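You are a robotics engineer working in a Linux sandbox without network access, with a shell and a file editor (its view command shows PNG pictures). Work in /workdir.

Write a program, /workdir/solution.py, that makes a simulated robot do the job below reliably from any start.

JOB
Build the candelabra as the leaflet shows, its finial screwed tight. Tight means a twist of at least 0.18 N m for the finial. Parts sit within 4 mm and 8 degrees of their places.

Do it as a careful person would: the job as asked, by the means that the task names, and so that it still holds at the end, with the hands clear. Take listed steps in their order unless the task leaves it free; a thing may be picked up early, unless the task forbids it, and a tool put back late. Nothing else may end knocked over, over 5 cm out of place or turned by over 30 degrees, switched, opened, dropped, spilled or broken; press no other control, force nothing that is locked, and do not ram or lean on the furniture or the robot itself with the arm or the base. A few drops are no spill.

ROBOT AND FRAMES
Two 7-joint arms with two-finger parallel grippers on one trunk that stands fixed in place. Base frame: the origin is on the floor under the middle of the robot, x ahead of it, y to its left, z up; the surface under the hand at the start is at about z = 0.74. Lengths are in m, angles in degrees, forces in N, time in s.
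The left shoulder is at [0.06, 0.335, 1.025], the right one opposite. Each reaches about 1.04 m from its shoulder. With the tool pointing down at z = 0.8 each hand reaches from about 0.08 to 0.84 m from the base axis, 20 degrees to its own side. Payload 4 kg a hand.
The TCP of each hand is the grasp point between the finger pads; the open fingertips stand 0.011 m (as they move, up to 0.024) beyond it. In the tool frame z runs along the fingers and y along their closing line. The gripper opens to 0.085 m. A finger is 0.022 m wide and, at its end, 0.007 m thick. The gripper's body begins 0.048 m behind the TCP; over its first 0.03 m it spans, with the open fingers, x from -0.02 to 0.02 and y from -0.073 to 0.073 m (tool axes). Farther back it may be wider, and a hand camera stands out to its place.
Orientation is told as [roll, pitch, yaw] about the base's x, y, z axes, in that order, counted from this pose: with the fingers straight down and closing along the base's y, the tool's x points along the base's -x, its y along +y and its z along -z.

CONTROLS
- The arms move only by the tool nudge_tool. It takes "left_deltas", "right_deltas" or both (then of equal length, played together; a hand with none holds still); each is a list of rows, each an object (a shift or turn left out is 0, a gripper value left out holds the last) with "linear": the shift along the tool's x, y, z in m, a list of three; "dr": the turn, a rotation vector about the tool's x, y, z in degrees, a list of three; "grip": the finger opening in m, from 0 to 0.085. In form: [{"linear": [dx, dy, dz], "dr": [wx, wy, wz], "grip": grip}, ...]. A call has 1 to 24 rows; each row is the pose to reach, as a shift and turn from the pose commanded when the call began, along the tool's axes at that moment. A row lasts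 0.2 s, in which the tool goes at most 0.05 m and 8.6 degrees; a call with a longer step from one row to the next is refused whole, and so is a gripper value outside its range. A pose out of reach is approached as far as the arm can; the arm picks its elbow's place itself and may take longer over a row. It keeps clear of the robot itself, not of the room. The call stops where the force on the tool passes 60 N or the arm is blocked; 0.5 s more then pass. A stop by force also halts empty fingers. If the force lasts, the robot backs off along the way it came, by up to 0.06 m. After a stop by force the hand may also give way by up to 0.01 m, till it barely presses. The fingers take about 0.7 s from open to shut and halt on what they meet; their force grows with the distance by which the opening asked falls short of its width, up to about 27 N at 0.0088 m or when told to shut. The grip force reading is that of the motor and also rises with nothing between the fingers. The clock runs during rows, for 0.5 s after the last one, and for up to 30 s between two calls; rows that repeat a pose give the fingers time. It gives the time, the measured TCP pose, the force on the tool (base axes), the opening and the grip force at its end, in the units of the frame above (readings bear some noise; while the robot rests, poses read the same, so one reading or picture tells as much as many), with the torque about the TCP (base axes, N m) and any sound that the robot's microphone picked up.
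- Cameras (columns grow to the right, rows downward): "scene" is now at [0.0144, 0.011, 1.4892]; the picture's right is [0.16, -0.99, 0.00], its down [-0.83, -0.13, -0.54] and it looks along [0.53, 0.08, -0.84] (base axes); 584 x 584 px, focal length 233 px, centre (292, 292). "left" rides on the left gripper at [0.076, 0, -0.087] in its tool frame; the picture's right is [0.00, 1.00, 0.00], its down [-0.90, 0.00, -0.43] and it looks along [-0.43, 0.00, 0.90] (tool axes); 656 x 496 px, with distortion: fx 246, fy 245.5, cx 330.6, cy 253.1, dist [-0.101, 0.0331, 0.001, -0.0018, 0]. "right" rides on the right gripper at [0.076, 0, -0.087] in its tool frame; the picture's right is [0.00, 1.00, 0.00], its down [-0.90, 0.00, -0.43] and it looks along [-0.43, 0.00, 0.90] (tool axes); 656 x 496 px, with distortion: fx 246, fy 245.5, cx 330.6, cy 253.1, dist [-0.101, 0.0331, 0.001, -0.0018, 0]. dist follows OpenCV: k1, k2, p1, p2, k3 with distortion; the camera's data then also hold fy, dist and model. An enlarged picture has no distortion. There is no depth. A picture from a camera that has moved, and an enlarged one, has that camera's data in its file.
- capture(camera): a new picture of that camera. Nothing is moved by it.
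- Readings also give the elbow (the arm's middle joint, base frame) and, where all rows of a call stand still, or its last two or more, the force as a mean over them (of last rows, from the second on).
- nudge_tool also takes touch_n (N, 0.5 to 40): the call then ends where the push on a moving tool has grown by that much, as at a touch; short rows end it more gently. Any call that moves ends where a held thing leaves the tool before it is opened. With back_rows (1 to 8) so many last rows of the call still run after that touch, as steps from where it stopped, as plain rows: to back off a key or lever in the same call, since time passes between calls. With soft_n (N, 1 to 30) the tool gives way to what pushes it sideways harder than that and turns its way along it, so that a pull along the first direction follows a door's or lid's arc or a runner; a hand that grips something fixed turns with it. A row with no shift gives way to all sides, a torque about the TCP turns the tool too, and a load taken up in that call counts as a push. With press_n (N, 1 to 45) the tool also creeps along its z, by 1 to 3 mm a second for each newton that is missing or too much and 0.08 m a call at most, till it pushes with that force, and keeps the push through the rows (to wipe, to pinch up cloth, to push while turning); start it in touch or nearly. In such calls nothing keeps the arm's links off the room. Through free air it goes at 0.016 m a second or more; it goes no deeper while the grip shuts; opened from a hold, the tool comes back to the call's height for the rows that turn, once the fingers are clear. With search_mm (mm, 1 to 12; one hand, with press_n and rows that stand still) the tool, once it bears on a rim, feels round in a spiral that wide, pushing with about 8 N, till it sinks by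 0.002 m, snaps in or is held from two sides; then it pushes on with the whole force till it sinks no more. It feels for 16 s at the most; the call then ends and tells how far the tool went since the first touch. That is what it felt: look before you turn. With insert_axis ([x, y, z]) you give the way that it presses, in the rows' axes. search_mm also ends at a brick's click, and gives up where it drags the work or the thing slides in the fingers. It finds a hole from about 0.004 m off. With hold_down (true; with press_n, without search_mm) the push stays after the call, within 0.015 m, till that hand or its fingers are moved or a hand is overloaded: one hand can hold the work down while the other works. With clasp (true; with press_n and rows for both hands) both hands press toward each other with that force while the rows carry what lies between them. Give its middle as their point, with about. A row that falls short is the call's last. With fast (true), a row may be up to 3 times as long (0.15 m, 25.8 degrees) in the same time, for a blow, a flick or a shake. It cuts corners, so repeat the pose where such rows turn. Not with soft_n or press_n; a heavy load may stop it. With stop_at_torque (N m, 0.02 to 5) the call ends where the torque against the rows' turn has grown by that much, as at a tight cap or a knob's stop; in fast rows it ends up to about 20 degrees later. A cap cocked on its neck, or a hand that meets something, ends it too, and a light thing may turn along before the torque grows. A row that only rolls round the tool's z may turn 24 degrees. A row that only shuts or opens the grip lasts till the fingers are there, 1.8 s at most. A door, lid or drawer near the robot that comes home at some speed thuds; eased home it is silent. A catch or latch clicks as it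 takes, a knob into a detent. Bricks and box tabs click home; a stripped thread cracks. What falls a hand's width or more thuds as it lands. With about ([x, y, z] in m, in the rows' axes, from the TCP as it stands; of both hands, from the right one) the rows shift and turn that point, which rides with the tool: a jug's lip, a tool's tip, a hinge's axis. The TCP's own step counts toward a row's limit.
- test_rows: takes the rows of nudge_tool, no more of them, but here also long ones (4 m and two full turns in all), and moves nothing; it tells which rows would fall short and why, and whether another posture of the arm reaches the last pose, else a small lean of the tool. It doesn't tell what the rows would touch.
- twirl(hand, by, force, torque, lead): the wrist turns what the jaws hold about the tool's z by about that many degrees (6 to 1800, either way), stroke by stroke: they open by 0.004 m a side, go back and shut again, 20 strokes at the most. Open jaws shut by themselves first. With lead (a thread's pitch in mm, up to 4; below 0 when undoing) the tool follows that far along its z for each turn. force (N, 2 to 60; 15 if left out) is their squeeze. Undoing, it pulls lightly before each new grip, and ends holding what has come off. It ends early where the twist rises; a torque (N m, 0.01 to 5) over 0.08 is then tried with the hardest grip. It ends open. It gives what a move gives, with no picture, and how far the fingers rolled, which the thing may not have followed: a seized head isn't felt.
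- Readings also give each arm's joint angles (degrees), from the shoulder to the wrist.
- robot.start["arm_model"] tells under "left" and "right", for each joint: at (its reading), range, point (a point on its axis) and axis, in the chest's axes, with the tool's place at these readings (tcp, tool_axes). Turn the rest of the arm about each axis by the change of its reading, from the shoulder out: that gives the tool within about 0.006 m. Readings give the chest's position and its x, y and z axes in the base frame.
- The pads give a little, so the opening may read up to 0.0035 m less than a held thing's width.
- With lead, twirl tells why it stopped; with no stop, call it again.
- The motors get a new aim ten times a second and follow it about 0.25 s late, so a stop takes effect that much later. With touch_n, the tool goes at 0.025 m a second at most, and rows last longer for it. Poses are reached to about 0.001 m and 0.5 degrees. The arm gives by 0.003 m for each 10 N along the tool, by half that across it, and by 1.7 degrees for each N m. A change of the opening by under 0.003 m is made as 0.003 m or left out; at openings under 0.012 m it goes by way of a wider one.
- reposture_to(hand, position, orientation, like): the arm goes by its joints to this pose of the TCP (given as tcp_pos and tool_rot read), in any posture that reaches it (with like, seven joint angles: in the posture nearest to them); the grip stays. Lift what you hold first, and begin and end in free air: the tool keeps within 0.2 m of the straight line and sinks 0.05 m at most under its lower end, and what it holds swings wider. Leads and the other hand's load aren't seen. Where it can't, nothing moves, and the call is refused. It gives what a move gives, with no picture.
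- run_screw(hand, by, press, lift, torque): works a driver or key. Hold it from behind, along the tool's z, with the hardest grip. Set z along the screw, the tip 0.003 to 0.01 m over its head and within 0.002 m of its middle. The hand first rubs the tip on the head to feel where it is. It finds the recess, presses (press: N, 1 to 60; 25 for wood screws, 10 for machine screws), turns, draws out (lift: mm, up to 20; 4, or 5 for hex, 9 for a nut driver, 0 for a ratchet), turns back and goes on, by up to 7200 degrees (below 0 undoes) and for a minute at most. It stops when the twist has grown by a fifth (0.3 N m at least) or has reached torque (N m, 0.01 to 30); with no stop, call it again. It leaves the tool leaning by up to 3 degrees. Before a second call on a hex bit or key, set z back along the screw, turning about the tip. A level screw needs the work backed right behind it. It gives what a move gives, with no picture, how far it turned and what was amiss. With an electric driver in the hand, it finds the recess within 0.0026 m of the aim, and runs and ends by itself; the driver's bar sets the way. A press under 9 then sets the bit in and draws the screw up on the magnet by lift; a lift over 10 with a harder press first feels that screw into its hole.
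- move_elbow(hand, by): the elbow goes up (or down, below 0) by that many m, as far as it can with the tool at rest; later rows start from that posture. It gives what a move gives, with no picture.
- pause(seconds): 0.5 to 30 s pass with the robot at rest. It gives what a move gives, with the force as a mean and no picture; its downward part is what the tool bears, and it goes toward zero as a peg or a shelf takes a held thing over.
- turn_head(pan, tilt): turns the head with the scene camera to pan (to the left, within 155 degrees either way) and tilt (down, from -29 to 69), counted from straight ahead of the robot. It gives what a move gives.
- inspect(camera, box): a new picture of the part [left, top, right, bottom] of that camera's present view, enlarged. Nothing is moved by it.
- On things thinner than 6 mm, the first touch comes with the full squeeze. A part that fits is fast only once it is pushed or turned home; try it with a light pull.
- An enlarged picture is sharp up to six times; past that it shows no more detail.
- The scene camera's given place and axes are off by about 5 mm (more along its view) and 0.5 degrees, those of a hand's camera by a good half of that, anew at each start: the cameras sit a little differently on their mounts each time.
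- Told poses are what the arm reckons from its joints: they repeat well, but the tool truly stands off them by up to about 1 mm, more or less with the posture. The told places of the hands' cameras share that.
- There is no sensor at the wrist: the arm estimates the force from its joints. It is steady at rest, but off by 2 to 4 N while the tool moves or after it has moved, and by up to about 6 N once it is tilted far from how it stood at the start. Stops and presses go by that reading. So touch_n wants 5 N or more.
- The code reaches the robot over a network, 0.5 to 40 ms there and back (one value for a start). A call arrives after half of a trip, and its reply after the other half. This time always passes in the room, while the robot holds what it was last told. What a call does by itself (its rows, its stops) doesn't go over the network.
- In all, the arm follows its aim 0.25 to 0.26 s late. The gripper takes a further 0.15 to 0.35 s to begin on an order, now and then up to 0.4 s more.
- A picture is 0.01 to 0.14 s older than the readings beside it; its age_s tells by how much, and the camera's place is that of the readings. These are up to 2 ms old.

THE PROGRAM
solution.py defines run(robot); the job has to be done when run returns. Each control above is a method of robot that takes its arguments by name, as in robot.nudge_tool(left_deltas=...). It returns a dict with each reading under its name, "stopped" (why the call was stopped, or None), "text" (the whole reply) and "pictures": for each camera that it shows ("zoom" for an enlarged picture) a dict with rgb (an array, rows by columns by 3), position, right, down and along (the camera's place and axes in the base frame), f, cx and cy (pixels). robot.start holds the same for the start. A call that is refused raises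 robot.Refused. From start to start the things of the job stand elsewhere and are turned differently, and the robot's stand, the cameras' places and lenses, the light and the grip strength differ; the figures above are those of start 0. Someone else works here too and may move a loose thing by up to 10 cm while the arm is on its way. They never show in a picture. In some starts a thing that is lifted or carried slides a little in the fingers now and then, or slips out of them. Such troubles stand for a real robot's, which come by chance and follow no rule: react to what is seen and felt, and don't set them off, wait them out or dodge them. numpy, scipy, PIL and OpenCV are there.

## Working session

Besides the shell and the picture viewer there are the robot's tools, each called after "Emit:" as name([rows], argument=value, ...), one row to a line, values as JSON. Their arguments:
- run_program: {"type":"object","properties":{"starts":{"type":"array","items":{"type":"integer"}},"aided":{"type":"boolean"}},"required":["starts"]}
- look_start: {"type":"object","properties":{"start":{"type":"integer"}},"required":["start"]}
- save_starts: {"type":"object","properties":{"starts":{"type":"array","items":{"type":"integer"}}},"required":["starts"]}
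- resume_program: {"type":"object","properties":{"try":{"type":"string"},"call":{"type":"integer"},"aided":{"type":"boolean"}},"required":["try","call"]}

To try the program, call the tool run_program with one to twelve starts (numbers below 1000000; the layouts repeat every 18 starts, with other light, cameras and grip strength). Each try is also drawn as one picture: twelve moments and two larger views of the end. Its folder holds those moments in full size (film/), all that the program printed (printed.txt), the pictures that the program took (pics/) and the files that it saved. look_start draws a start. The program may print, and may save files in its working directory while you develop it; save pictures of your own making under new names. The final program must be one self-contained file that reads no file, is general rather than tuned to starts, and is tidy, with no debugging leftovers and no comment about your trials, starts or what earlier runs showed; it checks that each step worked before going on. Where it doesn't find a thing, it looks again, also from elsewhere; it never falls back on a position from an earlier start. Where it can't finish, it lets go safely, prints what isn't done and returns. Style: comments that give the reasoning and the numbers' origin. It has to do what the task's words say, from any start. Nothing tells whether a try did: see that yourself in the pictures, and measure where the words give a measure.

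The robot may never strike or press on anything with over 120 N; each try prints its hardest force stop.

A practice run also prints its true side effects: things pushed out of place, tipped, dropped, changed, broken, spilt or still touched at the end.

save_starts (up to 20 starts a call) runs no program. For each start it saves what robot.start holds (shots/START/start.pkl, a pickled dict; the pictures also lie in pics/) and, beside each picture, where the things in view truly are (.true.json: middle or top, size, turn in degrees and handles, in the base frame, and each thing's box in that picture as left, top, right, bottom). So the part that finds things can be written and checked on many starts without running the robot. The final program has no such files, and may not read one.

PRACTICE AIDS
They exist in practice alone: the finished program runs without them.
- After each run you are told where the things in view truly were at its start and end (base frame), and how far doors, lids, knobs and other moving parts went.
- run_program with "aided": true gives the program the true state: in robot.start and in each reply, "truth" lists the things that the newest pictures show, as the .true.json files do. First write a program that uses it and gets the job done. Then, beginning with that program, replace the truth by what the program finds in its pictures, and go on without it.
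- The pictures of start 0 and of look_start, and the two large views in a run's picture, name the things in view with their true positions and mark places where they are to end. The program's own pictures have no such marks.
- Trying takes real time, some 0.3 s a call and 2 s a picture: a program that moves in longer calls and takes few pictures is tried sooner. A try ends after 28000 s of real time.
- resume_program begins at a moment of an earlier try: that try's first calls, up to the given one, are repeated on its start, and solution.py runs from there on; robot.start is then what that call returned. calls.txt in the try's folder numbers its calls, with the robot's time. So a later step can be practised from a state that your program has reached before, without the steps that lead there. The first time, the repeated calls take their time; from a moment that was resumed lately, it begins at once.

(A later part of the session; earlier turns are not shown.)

```bash
cd /workdir; ls; ls dev dev/src; cat dev/mk.sh; cat dev/lg.sh; wc -l dev/src/*; ls runs
```

```text
__pycache__
dev
pics
runs
shots
solution.py
start0
dev:
e1.py
e2.py
e3.py
e4.py
e5.py
ed.py
fix0_left.npy
fix0_left_b.npy
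fix0_right.npy
fix0_right_b.npy
fix14_left_b.npy
fix14_right_b.npy
fix5_left_b.npy
fix5_right_b.npy
lg.sh
mk.sh
mont.py
mos.py
rect.py
shapefit.py
src
t1.py
t10.py
t11.py
t12.py
t13.py
t2.py
t3.py
t4.py
t5.py
t6.py
t7.py
t8.py
t9.py
tools.py
x0.py

dev/src:
10_geometry.py
20_shapes.py
25_gripper.py
30_vision.py
40_search.py
50_hand.py
60_plan.py
70_bench.py
80_job.py
95_dev.py
#!/bin/sh
# mk.sh [RUN CALL] : development build, optionally with a saved state
cd /workdir/dev; cat src/*.py > ../solution.py
if [ -n "$1" ]; then python3 -c "
import base64;s=open('../solution.py').read()
open('../solution.py','w').write(s.replace('#STATE','STATE='+repr(base64.b64encode(open('../runs/$1/state$2.pkl','rb').read()))))"; fi
python3 -m py_compile ../solution.py && wc -l ../solution.py
#!/bin/sh
# lg.sh RUN : condensed log
grep -v -E "kept|CHECKPOINT|  above" /workdir/runs/$1/log.txt | sed -E 's/ q \[[^]]*\]//; s/ elbow off.*//; s/ +/ /g; s/the force on the tool changed by/touch/; s/\[ /[/g; s/^\[([0-9]+) [0-9]+\]/\1/' | cut -c1-${2:-150}
   86 dev/src/10_geometry.py
  130 dev/src/20_shapes.py
   44 dev/src/25_gripper.py
  199 dev/src/30_vision.py
  187 dev/src/40_search.py
  214 dev/src/50_hand.py
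  261 dev/src/60_plan.py
  258 dev/src/70_bench.py
  435 dev/src/80_job.py
   62 dev/src/95_dev.py
 1876 total
002_start0
003_start0
004_start0
005_start0
006_start1
006_start11
006_start13
006_start14
006_start16
006_start2
006_start4
006_start5
006_start6
006_start7
006_start8
006_start9
007_start0
007_start14
007_start5
008_start0
009_start0
009_start10
009_start3
009_start7
010_start0
011_start0
012_start0
013_start0
014_start0
015_start0
```

```bash
cd /workdir; cat dev/src/10_geometry.py dev/src/20_shapes.py dev/src/25_gripper.py
```

```text
import copy
import heapq
import itertools

import cv2
import numpy as np
from scipy.spatial import cKDTree
from scipy.spatial.transform import Rotation

MM = 0.001
TABLE = 0.74                      # height of the table top, from the task
X, Y, Z = np.eye(3)
DOWN = np.diag([-1.0, 1.0, -1.0])  # the tool's axes at roll = pitch = yaw = 0


# ---------------------------------------------------------------- poses (4 x 4 matrices)

def unit(v):
    v = np.asarray(v, float)
    return v / (np.linalg.norm(v, axis=-1, keepdims=True) + 1e-12)


def pose(position=(0, 0, 0), axes=np.eye(3)):
    T = np.eye(4)
    T[:3, :3], T[:3, 3] = axes, position
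    return T


def rot(axis, degrees):
    return cv2.Rodrigues(unit(axis) * np.radians(degrees))[0]


def turn(axis, degrees, about=(0, 0, 0)):
    R = rot(axis, degrees)
    return pose(about - R @ about, R)


def inverse(T):
    return pose(-T[:3, :3].T @ T[:3, 3], T[:3, :3].T)


def apply(T, points):
    return np.asarray(points) @ T[:3, :3].T + T[:3, 3]


def shifted(T, by):
    return pose(T[:3, 3] + by, T[:3, :3])


def rotation_vector(R):
    """In degrees."""
    return Rotation.from_matrix(R[:3, :3]).as_rotvec(degrees=True)


def angle(a, b):
    return np.degrees(np.arccos(np.clip(unit(a) @ unit(b), -1, 1)))


def swing(a, b):
    """The least rotation that takes direction a to direction b."""
    axis = np.cross(a, b)
    return rot(axis if np.linalg.norm(axis) > 1e-9 else np.cross(a, [0.6, 0.48, 0.64]), angle(a, b))


def heading(v):
    return np.degrees(np.arctan2(v[1], v[0]))


def along(degrees):
    return rot(Z, degrees) @ X


def nudged(T, x, frame):
    """T shifted by x[:3] and turned by x[3:] (radians) along and about the axes of a frame."""
    step = pose(x[:3], cv2.Rodrigues(np.asarray(x[3:6], float))[0])
    return frame @ step @ inverse(frame) @ T


def spread(mm, degrees):
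    """Six standard deviations for nudged()."""
    return np.r_[np.broadcast_to(mm, 3) * MM, np.radians(np.broadcast_to(degrees, 3))]


def thinned(points, spacing):
    _, keep = np.unique(np.round(points / spacing).astype(int), axis=0, return_index=True)
    return points[keep]


# ---------------------------------------------------------------- shapes of the things

def lathe(profile, sides=48, at=(0, 0, 0)):
    """Rings of (radius, height), listed with the material to their left."""
    a = np.arange(sides) * 2 * np.pi / sides
    return np.array([np.c_[r * np.cos(a), r * np.sin(a), np.full(sides, z)] for r, z in profile]) + at


def prism(profile, at=(0, 0, 0)):
    """Rectangular rings of (half length, half width, height)."""
    return np.array([[(a, b, z), (-a, b, z), (-a, -b, z), (a, -b, z)] for a, b, z in profile]) + at


def block(length, width, bottom, top, at=(0, 0, 0)):
    a, b = length / 2, width / 2
    return prism([(0, 0, bottom), (a, b, bottom), (a, b, top), (0, 0, top)], at)


def tube(path, radius, sides=24):
    """A round bar along a path of (x, z)."""
    centre = np.array([(x, 0, z) for x, z in path], float)
    legs = unit(np.diff(centre, axis=0))
    across = np.cross(Y, unit(np.r_[legs[:1], legs] + np.r_[legs, legs[-1:]]))
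    a = np.arange(sides)[:, None] * 2 * np.pi / sides
    return np.array([c + radius * (np.cos(a) * u + np.sin(a) * Y) for c, u in zip(centre, across)])


class Shape:
    """A surface made of stacks of rings (mm), kept as short pieces of edge and as points.

    An edge shows in a picture where one of its two faces turns away from the camera, or where
    they meet in a crease. `unseen` stacks, such as clear glass, count for collisions alone.
    """

    def __init__(self, name, stuff, stacks, unseen=(), pitch=1.2, crease=42):
        self.name, self.stuff, self.pitch = name, stuff, pitch * MM
        stacks = [np.asarray(s, float) * MM for s in stacks]
        edges = np.concatenate([self._edges(s) for s in stacks])
        start, run, left, right = edges.transpose(1, 0, 2)
        length = np.linalg.norm(run, axis=1)
        pieces = np.ceil(length / self.pitch - 1e-6).astype(int)
        owner = np.repeat(np.arange(len(pieces)), pieces)
        share = (np.arange(len(owner)) - np.repeat(np.cumsum(pieces) - pieces, pieces) + 0.5) / pieces[owner]
        self.points = start[owner] + share[:, None] * run[owner]
        self.tangents, self.lengths = unit(run)[owner], length[owner] / pieces[owner]
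        self.left, self.right = left[owner], right[owner]
        self.crease = np.sum(self.left * self.right, axis=1) < np.cos(np.radians(crease))
        self.skin = np.concatenate([self._skin(s) for s in stacks])
        hull = np.concatenate([self.skin] + [self._skin(np.asarray(s, float) * MM) for s in unseen])
        self.cloud = thinned(hull, 2.5 * self.pitch)
        self.centre = (hull.min(0) + hull.max(0)) / 2
        self.radius = np.linalg.norm(hull - self.centre, axis=1).max()
        self.rims = {}

    @staticmethod
    def _edges(V):
        """Start, run and the two face normals of each edge of a stack."""
        W = np.roll(V, -1, axis=1)
        N = unit(np.cross(W[1:] - V[:-1], V[1:] - W[:-1]))
        round_ = np.stack([V, W - V, np.r_[N[:1], N], np.r_[N, N[-1:]]], axis=2)
        upward = np.stack([V[:-1], V[1:] - V[:-1], np.roll(N, 1, axis=1), N], axis=2)
        return np.r_[round_.reshape(-1, 4, 3), upward.reshape(-1, 4, 3)]

    def _skin(self, V):
        points = []
        for lower, upper in zip(V[:-1], V[1:]):
            for s in np.linspace(0, 1, 2 + int(np.linalg.norm(upper - lower, axis=1).max() / self.pitch)):
                ring = lower + s * (upper - lower)
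                run = np.roll(ring, -1, axis=0) - ring
                count = 1 + int(np.linalg.norm(run, axis=1).max() / self.pitch)
                points += [ring + run * k / count for k in range(count)]
        return thinned(np.concatenate(points), 0.7 * self.pitch)


def socket(quarter):
    mouth = prism([(6.4, 5.3, 26), (6.1, 5, 26), (5.2, 4.1, 25), (5.2, 4.1, 20)], (20.6, 0, 0))
    return mouth @ rot(Z, 90 * quarter).T


# All sizes are in mm, measured on enlarged pictures of the parts. Each part's origin is the
# middle of its underside (for an arm: of its peg), with z up as it is built in.
FOOT = Shape("foot", "brass", [
    lathe([(0, 0), (70, 0), (70, 6.9), (50.4, 17), (50.4, 17.7), (30, 26), (11, 40), (11, 50), (17.1, 55.2),
           (17.1, 59.7), (4, 59.7)], 72),
    lathe([(4, 59.7), (4, 147), (3, 148), (0, 148)], 24)], pitch=1.6)
BALL = Shape("ball", "glass", [
    lathe([(4.4, 1.5), (5.9, 0), (14, 0), (14, 4), (21, 12), (25, 21), (25, 29), (21, 38), (14, 46), (14, 50),
           (5.9, 50), (4.4, 48.5), (4.4, 47)], 12)], crease=15)
HUB = Shape("hub", "brass", [
    lathe([(0, 0), (23, 0), (29.7, 6), (29.7, 26), (4.4, 26), (4.4, 20)], 72), *map(socket, range(4))])
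FINIAL = Shape("finial", "brass", [
    lathe([(4.4, 4), (4.4, 1.3), (5.7, 0), (10.5, 0), (10.5, 16), (9.5, 16)]),
    lathe([(10.5, 16), (7.5, 20.2), (13, 28.3), (13, 42.5), (1.7, 60), (0, 60)], 8)], crease=25)
ARM = Shape("arm", "brass", [
    block(9.9, 7.7, 0, 20.6), block(12, 12, 20.6, 31.5),
    tube([(1.5, 30), (9.7, 42), (18.8, 45.3), (27.9, 44.8), (40.3, 33.7), (50.9, 15), (66.2, 6.1), (82.6, 10.5),
          (90.5, 22.7), (91, 29)], 4.8),
    lathe([(5, 27.2), (18, 33.7), (18, 35.8), (13.4, 35.8), (13.4, 59.3), (12.7, 60), (11.3, 60), (10.3, 59),
           (10.3, 45)], at=(91, 0, 0))])
DISH = Shape("dish", "gilt", [lathe([(26.5, 17), (26.5, 15.3), (29.7, 15.3), (29.7, 17), (26.5, 17)], 72)],
             [lathe([(14, 0), (20, 0), (29.5, 8), (29.5, 15)])])
CANDLE = Shape("candle", "white", [
    lathe([(0, 0), (9, 0), (10, 1), (10, 100), (2.2, 103.7), (5, 112), (0.8, 128), (0, 128)], 36)])

# The things that are no part of the candelabra, and must stay where they are.
RACK = Shape("rack", "wood", [block(240, 140, 0, 4), block(240, 32, 4, 26, (0, 44.6, 0)),
                              block(240, 15.5, 4, 9, (0, -23.4, 0))], pitch=3)
BLOCK = Shape("block", "wood", [block(230, 44, 0, 31)], pitch=2.5)
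LEAFLET = Shape("leaflet", "gilt", [block(3, 424, 0, 302) @ rot(Y, 30).T],
                [np.array([[(a, 212, z), (b, 212, z), (b, -212, z), (a, -212, z)] for a, b, z in
                           ((220, 0, 0), (155, 150, 262))])], pitch=4)

ROUND = range(0, 360, 15)
for S, rests, unrest, choices, marks in [
        (FOOT, [(Z, [0])], spread((5, 5, 0.3), 0.1), 1, [(0, 0, 0)]),
        (BALL, [(Z, [0, 10, 20])], spread((4, 4, 0.5), (0.3, 0.3, 8)), 3, [(0, 0, 0)]),
        (HUB, [(Z, range(0, 90, 15))], spread((4, 4, 0.5), (0.3, 0.3, 10)), 3, [(30, 0, 0)]),
        (FINIAL, [(Z, [0]), (rot(Z, 22.5) @ X, ROUND)], spread((4, 4, 0.5), (5, 5, 10)), 6, [(0, 0, 0), (0, 0, 60)]),
        (ARM, [(rot(X, lean) @ Z, ROUND) for lean in (0, -22, 22, -85, 85)], spread(4, 10), 10, [(0, 0, 0), (91, 0, 60)]),
        (DISH, [(Z, [0])], spread((4, 4, 0.5), 0.3), 2, [(0, 0, 0)]),
        (CANDLE, [(Z, [0]), (X, ROUND)], spread(4, (1, 1, 5)), 4, [(0, 0, 0), (0, 0, 128)]),
        (RACK, [(Z, range(0, 360, 12))], spread((5, 5, 0.5), (0.1, 0.1, 3)), 4, [(100, 0, 0)]),
        (BLOCK, [(Z, range(0, 180, 10))], spread((5, 5, 0.5), (0.1, 0.1, 3)), 2, [(100, 0, 0)]),
        (LEAFLET, [(Z, range(-60, 61, 10))], spread((8, 8, 0.5), (0.1, 0.1, 3)), 1, [(0, 100, 0), (0, -100, 0)])]:
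    S.rests, S.unrest, S.choices, S.marks = rests, unrest, choices, np.array(marks) * MM
    S.upright, S.least, S.good = Z, 0.15, 0.6
ARM.upright = rot(Y, -2.3) @ Z
BALL.least, BALL.good = 0.1, 0.5


# ---------------------------------------------------------------- the gripper's shape

FULL = 0.085                           # the widest opening
CAMERA = np.array([0.076, 0, -0.087])  # the hand camera's place in the tool frame


def fingertip(opening):
    """How far the tips stand beyond the TCP. They swing on 57 mm links: 11 mm open, 24 mm shut."""
    return np.sqrt(0.05715 ** 2 - (opening / 2 - 0.005) ** 2) - 0.0328


def finger_boxes(opening):
    """Boxes (low corner, high corner; tool frame) round the pads, their links and the palm."""
    y, tip = opening / 2, fingertip(opening)
    side = [((-0.011, y, tip - 0.038), (0.011, y + 0.0075, tip)),
            ((-0.009, y + 0.007, tip - 0.038), (0.009, y + 0.015, tip - 0.006)),
            ((-0.020, y - 0.001, tip - 0.052), (0.020, y + 0.034, tip - 0.036)),
            ((-0.020, 0.75 * y, -0.048), (0.020, y / 2 + 0.054, tip - 0.052))]
    boxes = side + [((a, -e, c), (d, -b, f)) for (a, b, c), (d, e, f) in side]
    return np.array(boxes + [((-0.02, -0.073, -0.1), (0.02, 0.073, -0.048))])


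def hand_boxes(opening):
    """The same with the camera, the fittings and the wrist, as the other hand's camera sees them."""
    rest = np.array([((38, -16, -128), (99, 16, -83)), ((-57, -20, -121), (-29, 20, -82)),
                     ((-38, -38, -240), (38, 38, -100)), ((30, -56, -166), (79, 56, -140)),
                     ((-50, -50, -355), (50, 50, -240))]) * MM
    return np.r_[finger_boxes(opening), rest]


def gap(boxes, T, points, most=0.03):
    """How far boxes at a pose stay from points, up to `most`; below 0 if they hold any."""
    local = apply(inverse(T), points)
    local = local[np.all((local > boxes[:, 0].min(0) - most) & (local < boxes[:, 1].max(0) + most), axis=1)]
    for low, high in boxes:
        most = np.maximum(low - local, local - high).max(1).min(initial=most)
    return most


def headroom(boxes, T):
    """How far boxes at a pose stay above the table."""
    return np.minimum(boxes[:, 0] * T[2, :3], boxes[:, 1] * T[2, :3]).sum(1).min() + T[2, 3] - TABLE
```

```bash
cd /workdir; cat dev/src/30_vision.py dev/src/40_search.py
```

```text
# ---------------------------------------------------------------- fitting shapes to pictures

def step(value, at, width):
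    return np.clip((value - at) / width + 0.5, 0, 1)


def disc(radius):
    size = 2 * max(1, int(round(radius))) + 1
    return cv2.getStructuringElement(cv2.MORPH_ELLIPSE, (size, size))


def sample(image, pixels):
    pixels = np.asarray(pixels, np.float32)
    return cv2.remap(image, pixels[..., 0], pixels[..., 1], cv2.INTER_LINEAR, borderMode=cv2.BORDER_REPLICATE)


def camera_pose(picture):
    axes = np.array([picture[k] for k in ("right", "down", "along")]).T
    return pose(picture["position"], Rotation.from_matrix(axes).as_matrix())


class View:
    """An enlarged picture with its camera's pose T and what is known to stand in its way."""

    def __init__(self, picture, correction, tool=None, opening=None):
        self.told = camera_pose(picture)
        self.T = self.told @ correction
        self.f = picture["f"]
        self.centre = np.array([picture["cx"], picture["cy"]]) - 0.5  # pixel middles lie at +0.5
        self.rgb = cv2.GaussianBlur(picture["rgb"].astype(np.float32), (0, 0), 0.8)
        self.level = cv2.GaussianBlur(self.rgb, (0, 0), 3) + 8
        self.size = np.array(self.rgb.shape[1::-1])
        self.tool, self.opening = tool, opening

    def project(self, seen):
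        """Pixels of points given in the camera's frame."""
        return self.f * seen[..., :2] / np.maximum(seen[..., 2:], 0.01) + self.centre

    def on_plane(self, pixels, height):
        """Where the rays through pixels meet a level plane."""
        flat = (np.asarray(pixels) - self.centre) / self.f
        rays = flat @ self.T[:3, :2].T + self.T[:3, 2]
        return self.T[:3, 3] + rays * (height - self.T[2, 3]) / np.minimum(rays[..., 2:], -0.1)

    def shows(self, seen, margin=3):
        """Which points (camera frame) lie in the picture and not behind the camera's own gripper."""
        pixels = self.project(seen)
        inside = np.all((pixels > margin) & (pixels < self.size - 1 - margin), axis=-1)
        if self.tool is not None:
            mount = inverse(self.tool) @ self.T
            rays = seen @ mount[:3, :3].T + 1e-9
            for low, high in finger_boxes(self.opening):
                a, b = (low - mount[:3, 3]) / rays, (high - mount[:3, 3]) / rays
                enter, leave = np.minimum(a, b).max(-1), np.maximum(a, b).min(-1)
                inside &= ~((enter < leave) & (enter < 0.99) & (leave > 0))
        return inside

    def edge_strength(self, pixels, normals, offsets):
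        """How strongly (0 to 1) the colour changes across lines, at offsets along their normals."""
        tangents = normals[:, ::-1] * (1, -1)
        grid = pixels[:, None] + offsets[:, None] * normals[:, None]
        ahead, behind = (sum(sample(self.rgb, grid + side * normals[:, None] + t * tangents[:, None])
                             for t in (-1.5, 0, 1.5)) for side in (1, -1))
        change = (ahead - behind) / 3 / sample(self.level, grid)
        red, green, blue = change.transpose(2, 0, 1)
        # Hue counts double: shadows and gleams change the brightness but hardly the hue.
        size = np.sqrt((red - green) ** 2 + (green - blue) ** 2 + (0.5 * change.mean(-1)) ** 2)
        return size / (size + 0.08)


def contour(shape, T, others=None):
    """The edge pieces that show of a shape at T (camera frame), with their outward directions.

    Returns their indices, the unit directions in the picture, and which lie on the outline.
    """
    sight = unit(shape.points - inverse(T)[:3, 3])
    a, b = np.sum(shape.left * sight, axis=1) < 0, np.sum(shape.right * sight, axis=1) < 0
    index = np.flatnonzero((a != b) | (shape.crease & a))
    seen = apply(T, shape.points[index])
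    seen[:, 2] = np.maximum(seen[:, 2], 0.01)
    flat = seen[:, :2] / seen[:, 2:]

    def in_picture(direction):
        direction = direction @ T[:3, :3].T
        return direction[:, :2] - flat * direction[:, 2:]

    run = in_picture(shape.tangents[index])
    normals = unit(run[:, ::-1] * (1, -1))
    normals *= np.sign(np.sum(normals * in_picture(shape.left[index] + shape.right[index]), axis=1))[:, None]

    # A coarse depth picture of the skin tells which pieces are hidden.
    cell = 1.3 * shape.pitch / seen[:, 2].min()
    corner = flat.min(0) - 4 * cell
    size = ((flat.max(0) - corner) / cell).astype(int) + 5

    def depths(points):
        points = points[points[:, 2] > 0.01]
        cells = np.floor((points[:, :2] / points[:, 2:] - corner) / cell).astype(int)
        keep = np.all((cells >= 0) & (cells < size), axis=1)
        depth = np.full(size[0] * size[1], 9.0)
        np.minimum.at(depth, cells[keep] @ (size[1], 1), points[keep, 2])
        return depth.reshape(size)

    own = depths(apply(T, shape.skin))
    here = tuple(((flat - corner) / cell).astype(int).T)
    beside = tuple(((flat - corner) / cell + 1.6 * normals).astype(int).T)
    keep = cv2.dilate(own, np.ones((3, 3)))[here] > seen[:, 2] - 1.5 * shape.pitch
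    keep &= np.linalg.norm(run, axis=1) > 0.3  # an edge seen end-on has no direction
    if others is not None and len(others):
        # The nearer a thing stands to the camera, the wider apart its points fall.
        spacing = 1 + int(np.clip(1.8 * MM / np.percentile(others[:, 2], 2) / cell, 1, 5))
        keep &= cv2.erode(depths(others), np.ones((spacing, spacing)))[here] > seen[:, 2] - 3 * MM
    outline = (a != b)[index] & (own[beside] > 8)
    return index[keep], normals[keep], outline[keep]


def match(shape, view, T, others, window):
    """Pair the edges of a shape at T (camera frame) with the picture's edges within a window (m)."""
    index, normals, _ = contour(shape, T, others)
    seen = apply(T, shape.points[index])
    keep = view.shows(seen)
    index, normals, seen = index[keep], normals[keep], seen[keep]
    if len(index) < 8:
        return None
    pixels = view.project(seen)
    reach = max(window * view.f / np.median(seen[:, 2]), 2.0)
    stride = 0.5 if reach < 6 else 1.0
    offsets = np.arange(-np.ceil(reach / stride), np.ceil(reach / stride) + 1) * stride
    strength = view.edge_strength(pixels, normals, offsets)
    before, middle, after = strength[:, :-2], strength[:, 1:-1], strength[:, 2:]
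    peak = (middle >= before) & (middle > after)
    # Below 0.2 a peak is the camera's grain.
    merit = peak * np.maximum(middle - 0.2, 0) * np.exp(-0.5 * (offsets[1:-1] / (0.6 * reach)) ** 2)
    best = np.arange(len(index)), merit.argmax(1)
    bend = np.minimum(before[best] - 2 * middle[best] + after[best], -1e-6)
    offset = offsets[1:-1][best[1]] + stride * np.clip(0.5 * (before[best] - after[best]) / bend, -0.5, 0.5)
    trust = np.minimum(merit[best] / 0.2, 1)
    return dict(index=index, normals=normals, goal=pixels + offset[:, None] * normals, trust=trust,
                metres=seen[:, 2] / view.f, offset=offset, reach=reach)


def fit(shape, views, place, sigma, x=None, others=None, windows=(5, 3.5, 2.5, 1.5, 1, 0.6, 0.6)):
    """Find the parameters x at which a shape's edges lie on those of the pictures.

    place(x) gives the shape's pose in each view's camera frame; sigma is how far x may be from
    zero. Returns x and the share of the visible edges that found a partner close by.
    """
    x = np.zeros(len(sigma)) if x is None else np.array(x, float)
    others = others or [None] * len(views)
    for window in windows:
        pairs = [match(shape, v, T, o, window * MM) for v, T, o in zip(views, place(x), others)]
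        found = [m for m in pairs if m]
        if not found:
            return x, 0.0

        def misfit(x):
            return np.concatenate([
                np.sum((v.project(apply(T, shape.points[m["index"]])) - m["goal"]) * m["normals"], axis=1) * m["metres"]
                for v, T, m in zip(views, place(x), pairs) if m])

        lengths = np.concatenate([shape.lengths[m["index"]] for m in found])
        trust = np.concatenate([m["trust"] for m in found])
        scale = np.concatenate([0.3 * m["reach"] * m["metres"] for m in found])
        error = misfit(x)
        slope = np.array([misfit(x + d) - error for d in np.diag(sigma) * 0.01]).T * 100
        move = np.zeros(len(x))
        for _ in range(4):
            # Every 5 mm of edge counts as one measurement; far partners count for little.
            weight = trust * lengths / (5 * MM) / (scale ** 2 + (error + slope @ move) ** 2)
            move = -np.linalg.solve(slope.T * weight @ slope + np.eye(len(x)), slope.T * weight @ error + x / sigma)
        x += move * sigma
    close = np.exp(-0.5 * ((error + slope @ move) / scale) ** 2)
    return x, float(lengths @ (trust * close) / lengths.sum())


def fit_pose(shape, views, guess, sigma, frame=None, others=None, tries=0, enough=1.0):
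    """The pose of a shape near a guess, and the quality of the fit (0 to 1).

    sigma applies in `frame`, by default level axes through the shape's middle. If the fit from
    the guess isn't good enough, up to `tries` more are started round it.
    """
    frame = pose(apply(guess, shape.centre)) if frame is None else frame
    cameras = [inverse(v.T) for v in views]
    hiders = None if others is None else [apply(C, others) for C in cameras]

    def place(x):
        T = nudged(guess, x, frame)
        return [C @ T for C in cameras]

    x, quality = fit(shape, views, place, sigma, None, hiders)
    random = np.random.default_rng(0)
    for _ in range(tries):
        if quality >= enough:
            break
        start = random.normal(size=6) * sigma
        x, quality = max((x, quality), fit(shape, views, place, sigma, start, hiders), key=lambda f: f[1])
    return nudged(guess, x, frame), quality


# ---------------------------------------------------------------- searching pictures for things

BLACK = 14  # sRGB's offset of 0.055: with it added, a change of exposure is one factor on all values


def mosaic(tiles):
    """One picture from equally enlarged parts of one view, their exposures evened out."""
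    corners = -np.array([(t["cy"], t["cx"]) for t in tiles])
    origin = corners.min(0)
    corners = np.round(corners - origin).astype(int)
    height, width = tiles[0]["rgb"].shape[:2]
    whole = np.zeros((*(corners.max(0) + (height, width)), 3), np.float32)
    for tile, (top, left) in zip(tiles, corners):
        part, new = whole[top:top + height, left:left + width], tile["rgb"].astype(np.float32) + BLACK
        shared = (part[..., 0] > 0) & (new[..., 0] < 240)
        part[:] = new * (np.median(part[shared, 0] / new[shared, 0]) if shared.any() else 1)
    return dict(tiles[0], rgb=np.maximum(whole - BLACK, 0), cy=-origin[0], cx=-origin[1])


def colour_maps(view):
    """How much (0 to 1) each pixel looks like each stuff.

    Logarithms of colour ratios, counted from those of the red table, depend neither on the light
    nor on the camera's cast. As (yellow, pale): table (0, 0), wood (0.35, 0.3), white (0.1, 0.5),
    brass (0.52 and more, 0.35), and brass that mirrors the table (0.45, -0.35).
    """
    red, green, blue = np.log(view.rgb + BLACK).transpose(2, 0, 1)
    yellow, pale = green - blue, green - red
    table = (abs(yellow) < 0.2) & (abs(pale + 0.55) < 0.22)
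    if table.mean() < 0.02:
        table = pale <= np.percentile(pale, 2)
    yellow, pale, light = (c - np.median(c[table]) for c in (yellow, pale, green))
    white = step(pale, 0.38, 0.1) * step(-yellow, -0.28, 0.1) * step(light, 0.3, 0.2)
    brass = np.max([step(yellow + pale, 0.77, 0.1) * step(yellow, 0.25, 0.1), step(yellow, 0.48, 0.1),
                    step(yellow - 1.2 * pale, 0.3, 0.15) * step(yellow, 0.16, 0.1)], axis=0)
    wood = step(yellow, 0.23, 0.1) * (1 - brass) * (1 - white)
    solid = np.maximum(step(yellow, 0.19, 0.18), white)
    # Cut glass hardly tints the table behind it, but its facets break it up into specks. So do
    # the edges of all opaque things, which are therefore left out.
    fine = 1.5 * MM * view.f / (view.T[2, 3] - TABLE)
    specks = cv2.GaussianBlur(sum(abs(c - cv2.GaussianBlur(c, (0, 0), fine)) for c in (light, pale)), (0, 0), fine)
    opaque = np.maximum(cv2.morphologyEx(step(pale, 0.35, 0.1), cv2.MORPH_OPEN, disc(2 * fine)),
                        cv2.morphologyEx(step(yellow, 0.2, 0.1), cv2.MORPH_OPEN, disc(fine / 2)))
    glass = step(specks - np.median(specks[table]), 0.02, 0.04) * (1 - cv2.dilate(opaque, disc(3 * fine)))
    maps = dict(brass=np.maximum(brass, white * step(light, 0.7, 0.3)), gilt=solid, white=white, wood=wood,
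                glass=glass, table=(1 - solid) * step(-pale, -0.2, 0.1))
    return {name: m.astype(np.float32) for name, m in maps.items()}


def resting(shape, up, yaw, xy=(0, 0)):
    """The pose of a shape that lies on the table with its middle over xy and its own direction `up` on top."""
    R = rot(Z, yaw) @ swing(up, Z)
    middle = R @ shape.centre
    return pose((xy[0] - middle[0], xy[1] - middle[1], TABLE - (shape.cloud @ R[2]).min()), R)


class Finder:
    """Searches one view for things. What is found is struck out, so that it isn't taken for another."""

    def __init__(self, view):
        self.view, self.maps = view, colour_maps(view)
        self.known = np.zeros_like(self.maps["table"])
        self.seen_from = inverse(view.T)
        self.small = {}

    def pixels(self, points):
        return self.view.project(apply(self.seen_from, points))

    def scale(self, point):
        """Pixels to the metre there."""
        return self.view.f / max(apply(self.seen_from, point)[2], 0.01)

    def table_outline(self):
        """The corners (x, y) of the largest stretch of bare table."""
        bare = cv2.morphologyEx((self.maps["table"] > 0.5).astype(np.uint8), cv2.MORPH_OPEN, disc(4))
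        border = max(cv2.findContours(bare, cv2.RETR_EXTERNAL, cv2.CHAIN_APPROX_SIMPLE)[0], key=cv2.contourArea)
        return cv2.convexHull(self.view.on_plane(border[:, 0], TABLE)[:, :2].astype(np.float32))

    def stencil(self, shape, T, shrink):
        """A shape's silhouette in the picture shrunk by a factor, and the place of its first pixel."""
        pixels = (self.pixels(apply(T, shape.skin)) + 0.5) / shrink - 0.5
        corner = np.floor(pixels.min(0)).astype(int) - 4
        fine = np.round((pixels - corner) * 2 + 0.5).astype(int)
        mask = np.zeros(2 * (fine.max(0)[::-1] // 2 + 5), np.float32)
        mask[fine[:, 1], fine[:, 0]] = 1
        mask = cv2.morphologyEx(mask, cv2.MORPH_CLOSE, np.ones((3, 3)))
        return cv2.resize(mask, None, fx=0.5, fy=0.5, interpolation=cv2.INTER_AREA), corner

    @staticmethod
    def weights(mask):
        """Positive inside a silhouette and negative just outside it; a perfect match sums to 1."""
        rim = mask - cv2.GaussianBlur(mask, (0, 0), 1.8)
        return 0.7 * rim / np.sum(rim * mask) + 0.3 * mask / np.sum(mask ** 2)

    def shrunk(self, shape, point):
        """The map of a shape's stuff at about 1.5 of its pitches to the pixel, and the factor it is shrunk by."""
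        shrink = max(1, int(round(1.5 * shape.pitch * self.scale(point))))
        if (shape.stuff, shrink) not in self.small:
            whole = self.maps[shape.stuff] * (1 - self.known)
            small = cv2.resize(whole, None, fx=1 / shrink, fy=1 / shrink, interpolation=cv2.INTER_AREA)
            self.small[shape.stuff, shrink] = small
        return self.small[shape.stuff, shrink], shrink

    def scores(self, shape, T, reach=0):
        """How well the colours agree with a shape at T and at shifts of up to `reach` small pixels."""
        small, shrink = self.shrunk(shape, apply(T, shape.centre))
        mask, corner = self.stencil(shape, T, shrink)
        shift = np.float32([[1, 0, reach - corner[0]], [0, 1, reach - corner[1]]])
        part = cv2.warpAffine(small, shift, tuple(np.array(mask.shape[::-1]) + 2 * reach), flags=cv2.INTER_NEAREST,
                              borderMode=cv2.BORDER_REPLICATE)
        return cv2.matchTemplate(part, self.weights(mask), cv2.TM_CCORR)

    def strike(self, shape, T):
        points = apply(T, shape.cloud)
        if not self.view.shows(apply(self.seen_from, points)).any():
            return
        mask = np.zeros(self.known.shape, np.uint8)
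        radius = int(np.ceil(2 * shape.pitch * self.scale(points.mean(0))))
        for u, v in np.round(np.clip(self.pixels(points), -9999, 9999)).astype(int):
            cv2.circle(mask, (int(u), int(v)), radius, 1, -1)
        if shape.stuff == "wood":  # parts may lie on it
            self.maps["wood"] *= 1 - mask
        else:
            self.known = np.maximum(self.known, mask)
        self.small = {}

    def slide(self, shape, T, metres):
        """Shift a pose over the table to where the colours agree best; returns (score, pose)."""
        middle = apply(T, shape.centre)
        shrink = self.shrunk(shape, middle)[1]
        reach = int(np.ceil(metres * self.scale(middle) / shrink))
        _, score, _, best = cv2.minMaxLoc(self.scores(shape, T, reach))
        there = self.view.on_plane(self.pixels(middle) + (np.array(best) - reach) * shrink, middle[2])
        return score, shifted(T, there - middle)

    def candidates(self, shape, table, number):
        """The best matches of a shape's resting poses, tried square by square of the table."""
        side = max(0.1, shape.radius)
        low, high = table.min((0, 1)), table.max((0, 1))
        found = []
        for xy in itertools.product(*(np.arange(a + side / 2, b + side / 2, side) for a, b in zip(low, high))):
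            point = np.r_[xy, TABLE + shape.centre[2]]
            if not self.view.shows(apply(self.seen_from, point), -0.5 * side * self.scale(point)):
                continue
            small, shrink = self.shrunk(shape, point)
            u, v = np.round(self.pixels(point) / shrink).astype(int)
            near = int((0.6 * side + 0.5 * shape.radius) * self.scale(point) / shrink)
            area = self.stencil(shape, resting(shape, Z, 0, xy), shrink)[0].sum()
            if small[max(v - near, 0):max(v + near, 0), max(u - near, 0):max(u + near, 0)].sum() > 0.2 * area:
                found += [self.slide(shape, resting(shape, up, yaw, xy), 0.6 * side)
                          for up, yaws in shape.rests for yaw in yaws]
        chosen = []
        for score, T in sorted(found, key=lambda f: -f[0]):
            marks = apply(T, shape.marks)
            if (score > 0.15 and len(chosen) < number
                    and all(cv2.pointPolygonTest(table, tuple(m[:2]), True) > -0.01 for m in marks)
                    and all(np.abs(marks - other).max() > 0.2 * shape.radius for _, other in chosen)):
                chosen.append((T, marks))
        return [T for T, _ in chosen]

    def refine(self, shape, T):
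        """Fit a rough pose, first by colour in the perspective of its own place, then by edges."""
        for degrees in (6, 3):
            turned = [turn(Z, d, apply(T, shape.centre)) @ T for d in (0, -degrees, degrees)]
            T = max((self.slide(shape, t, 0.2 * shape.radius) for t in turned), key=lambda f: f[0])[1]
        return fit_pose(shape, [self.view], T, shape.unrest)

    def merit(self, shape, T, quality):
        return quality * float(self.scores(shape, T, 1).max())

    def find(self, shape, count, table):
        """Up to `count` things of a shape as (pose, merit). Clear ones are struck out before dim ones are sought."""
        found = []
        for least in (0.3, 0.2, 0.08):
            if len(found) == count:
                break
            fits = [self.refine(shape, T) for T in self.candidates(shape, table, 4 + shape.choices * (count - len(found)))]
            while fits and len(found) < count:
                merits = [self.merit(shape, *f) for f in fits]
                best = int(np.argmax(merits))
                if merits[best] < least:
                    break
                found.append((fits.pop(best)[0], merits[best]))
                self.strike(shape, found[-1][0])
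        return found
```

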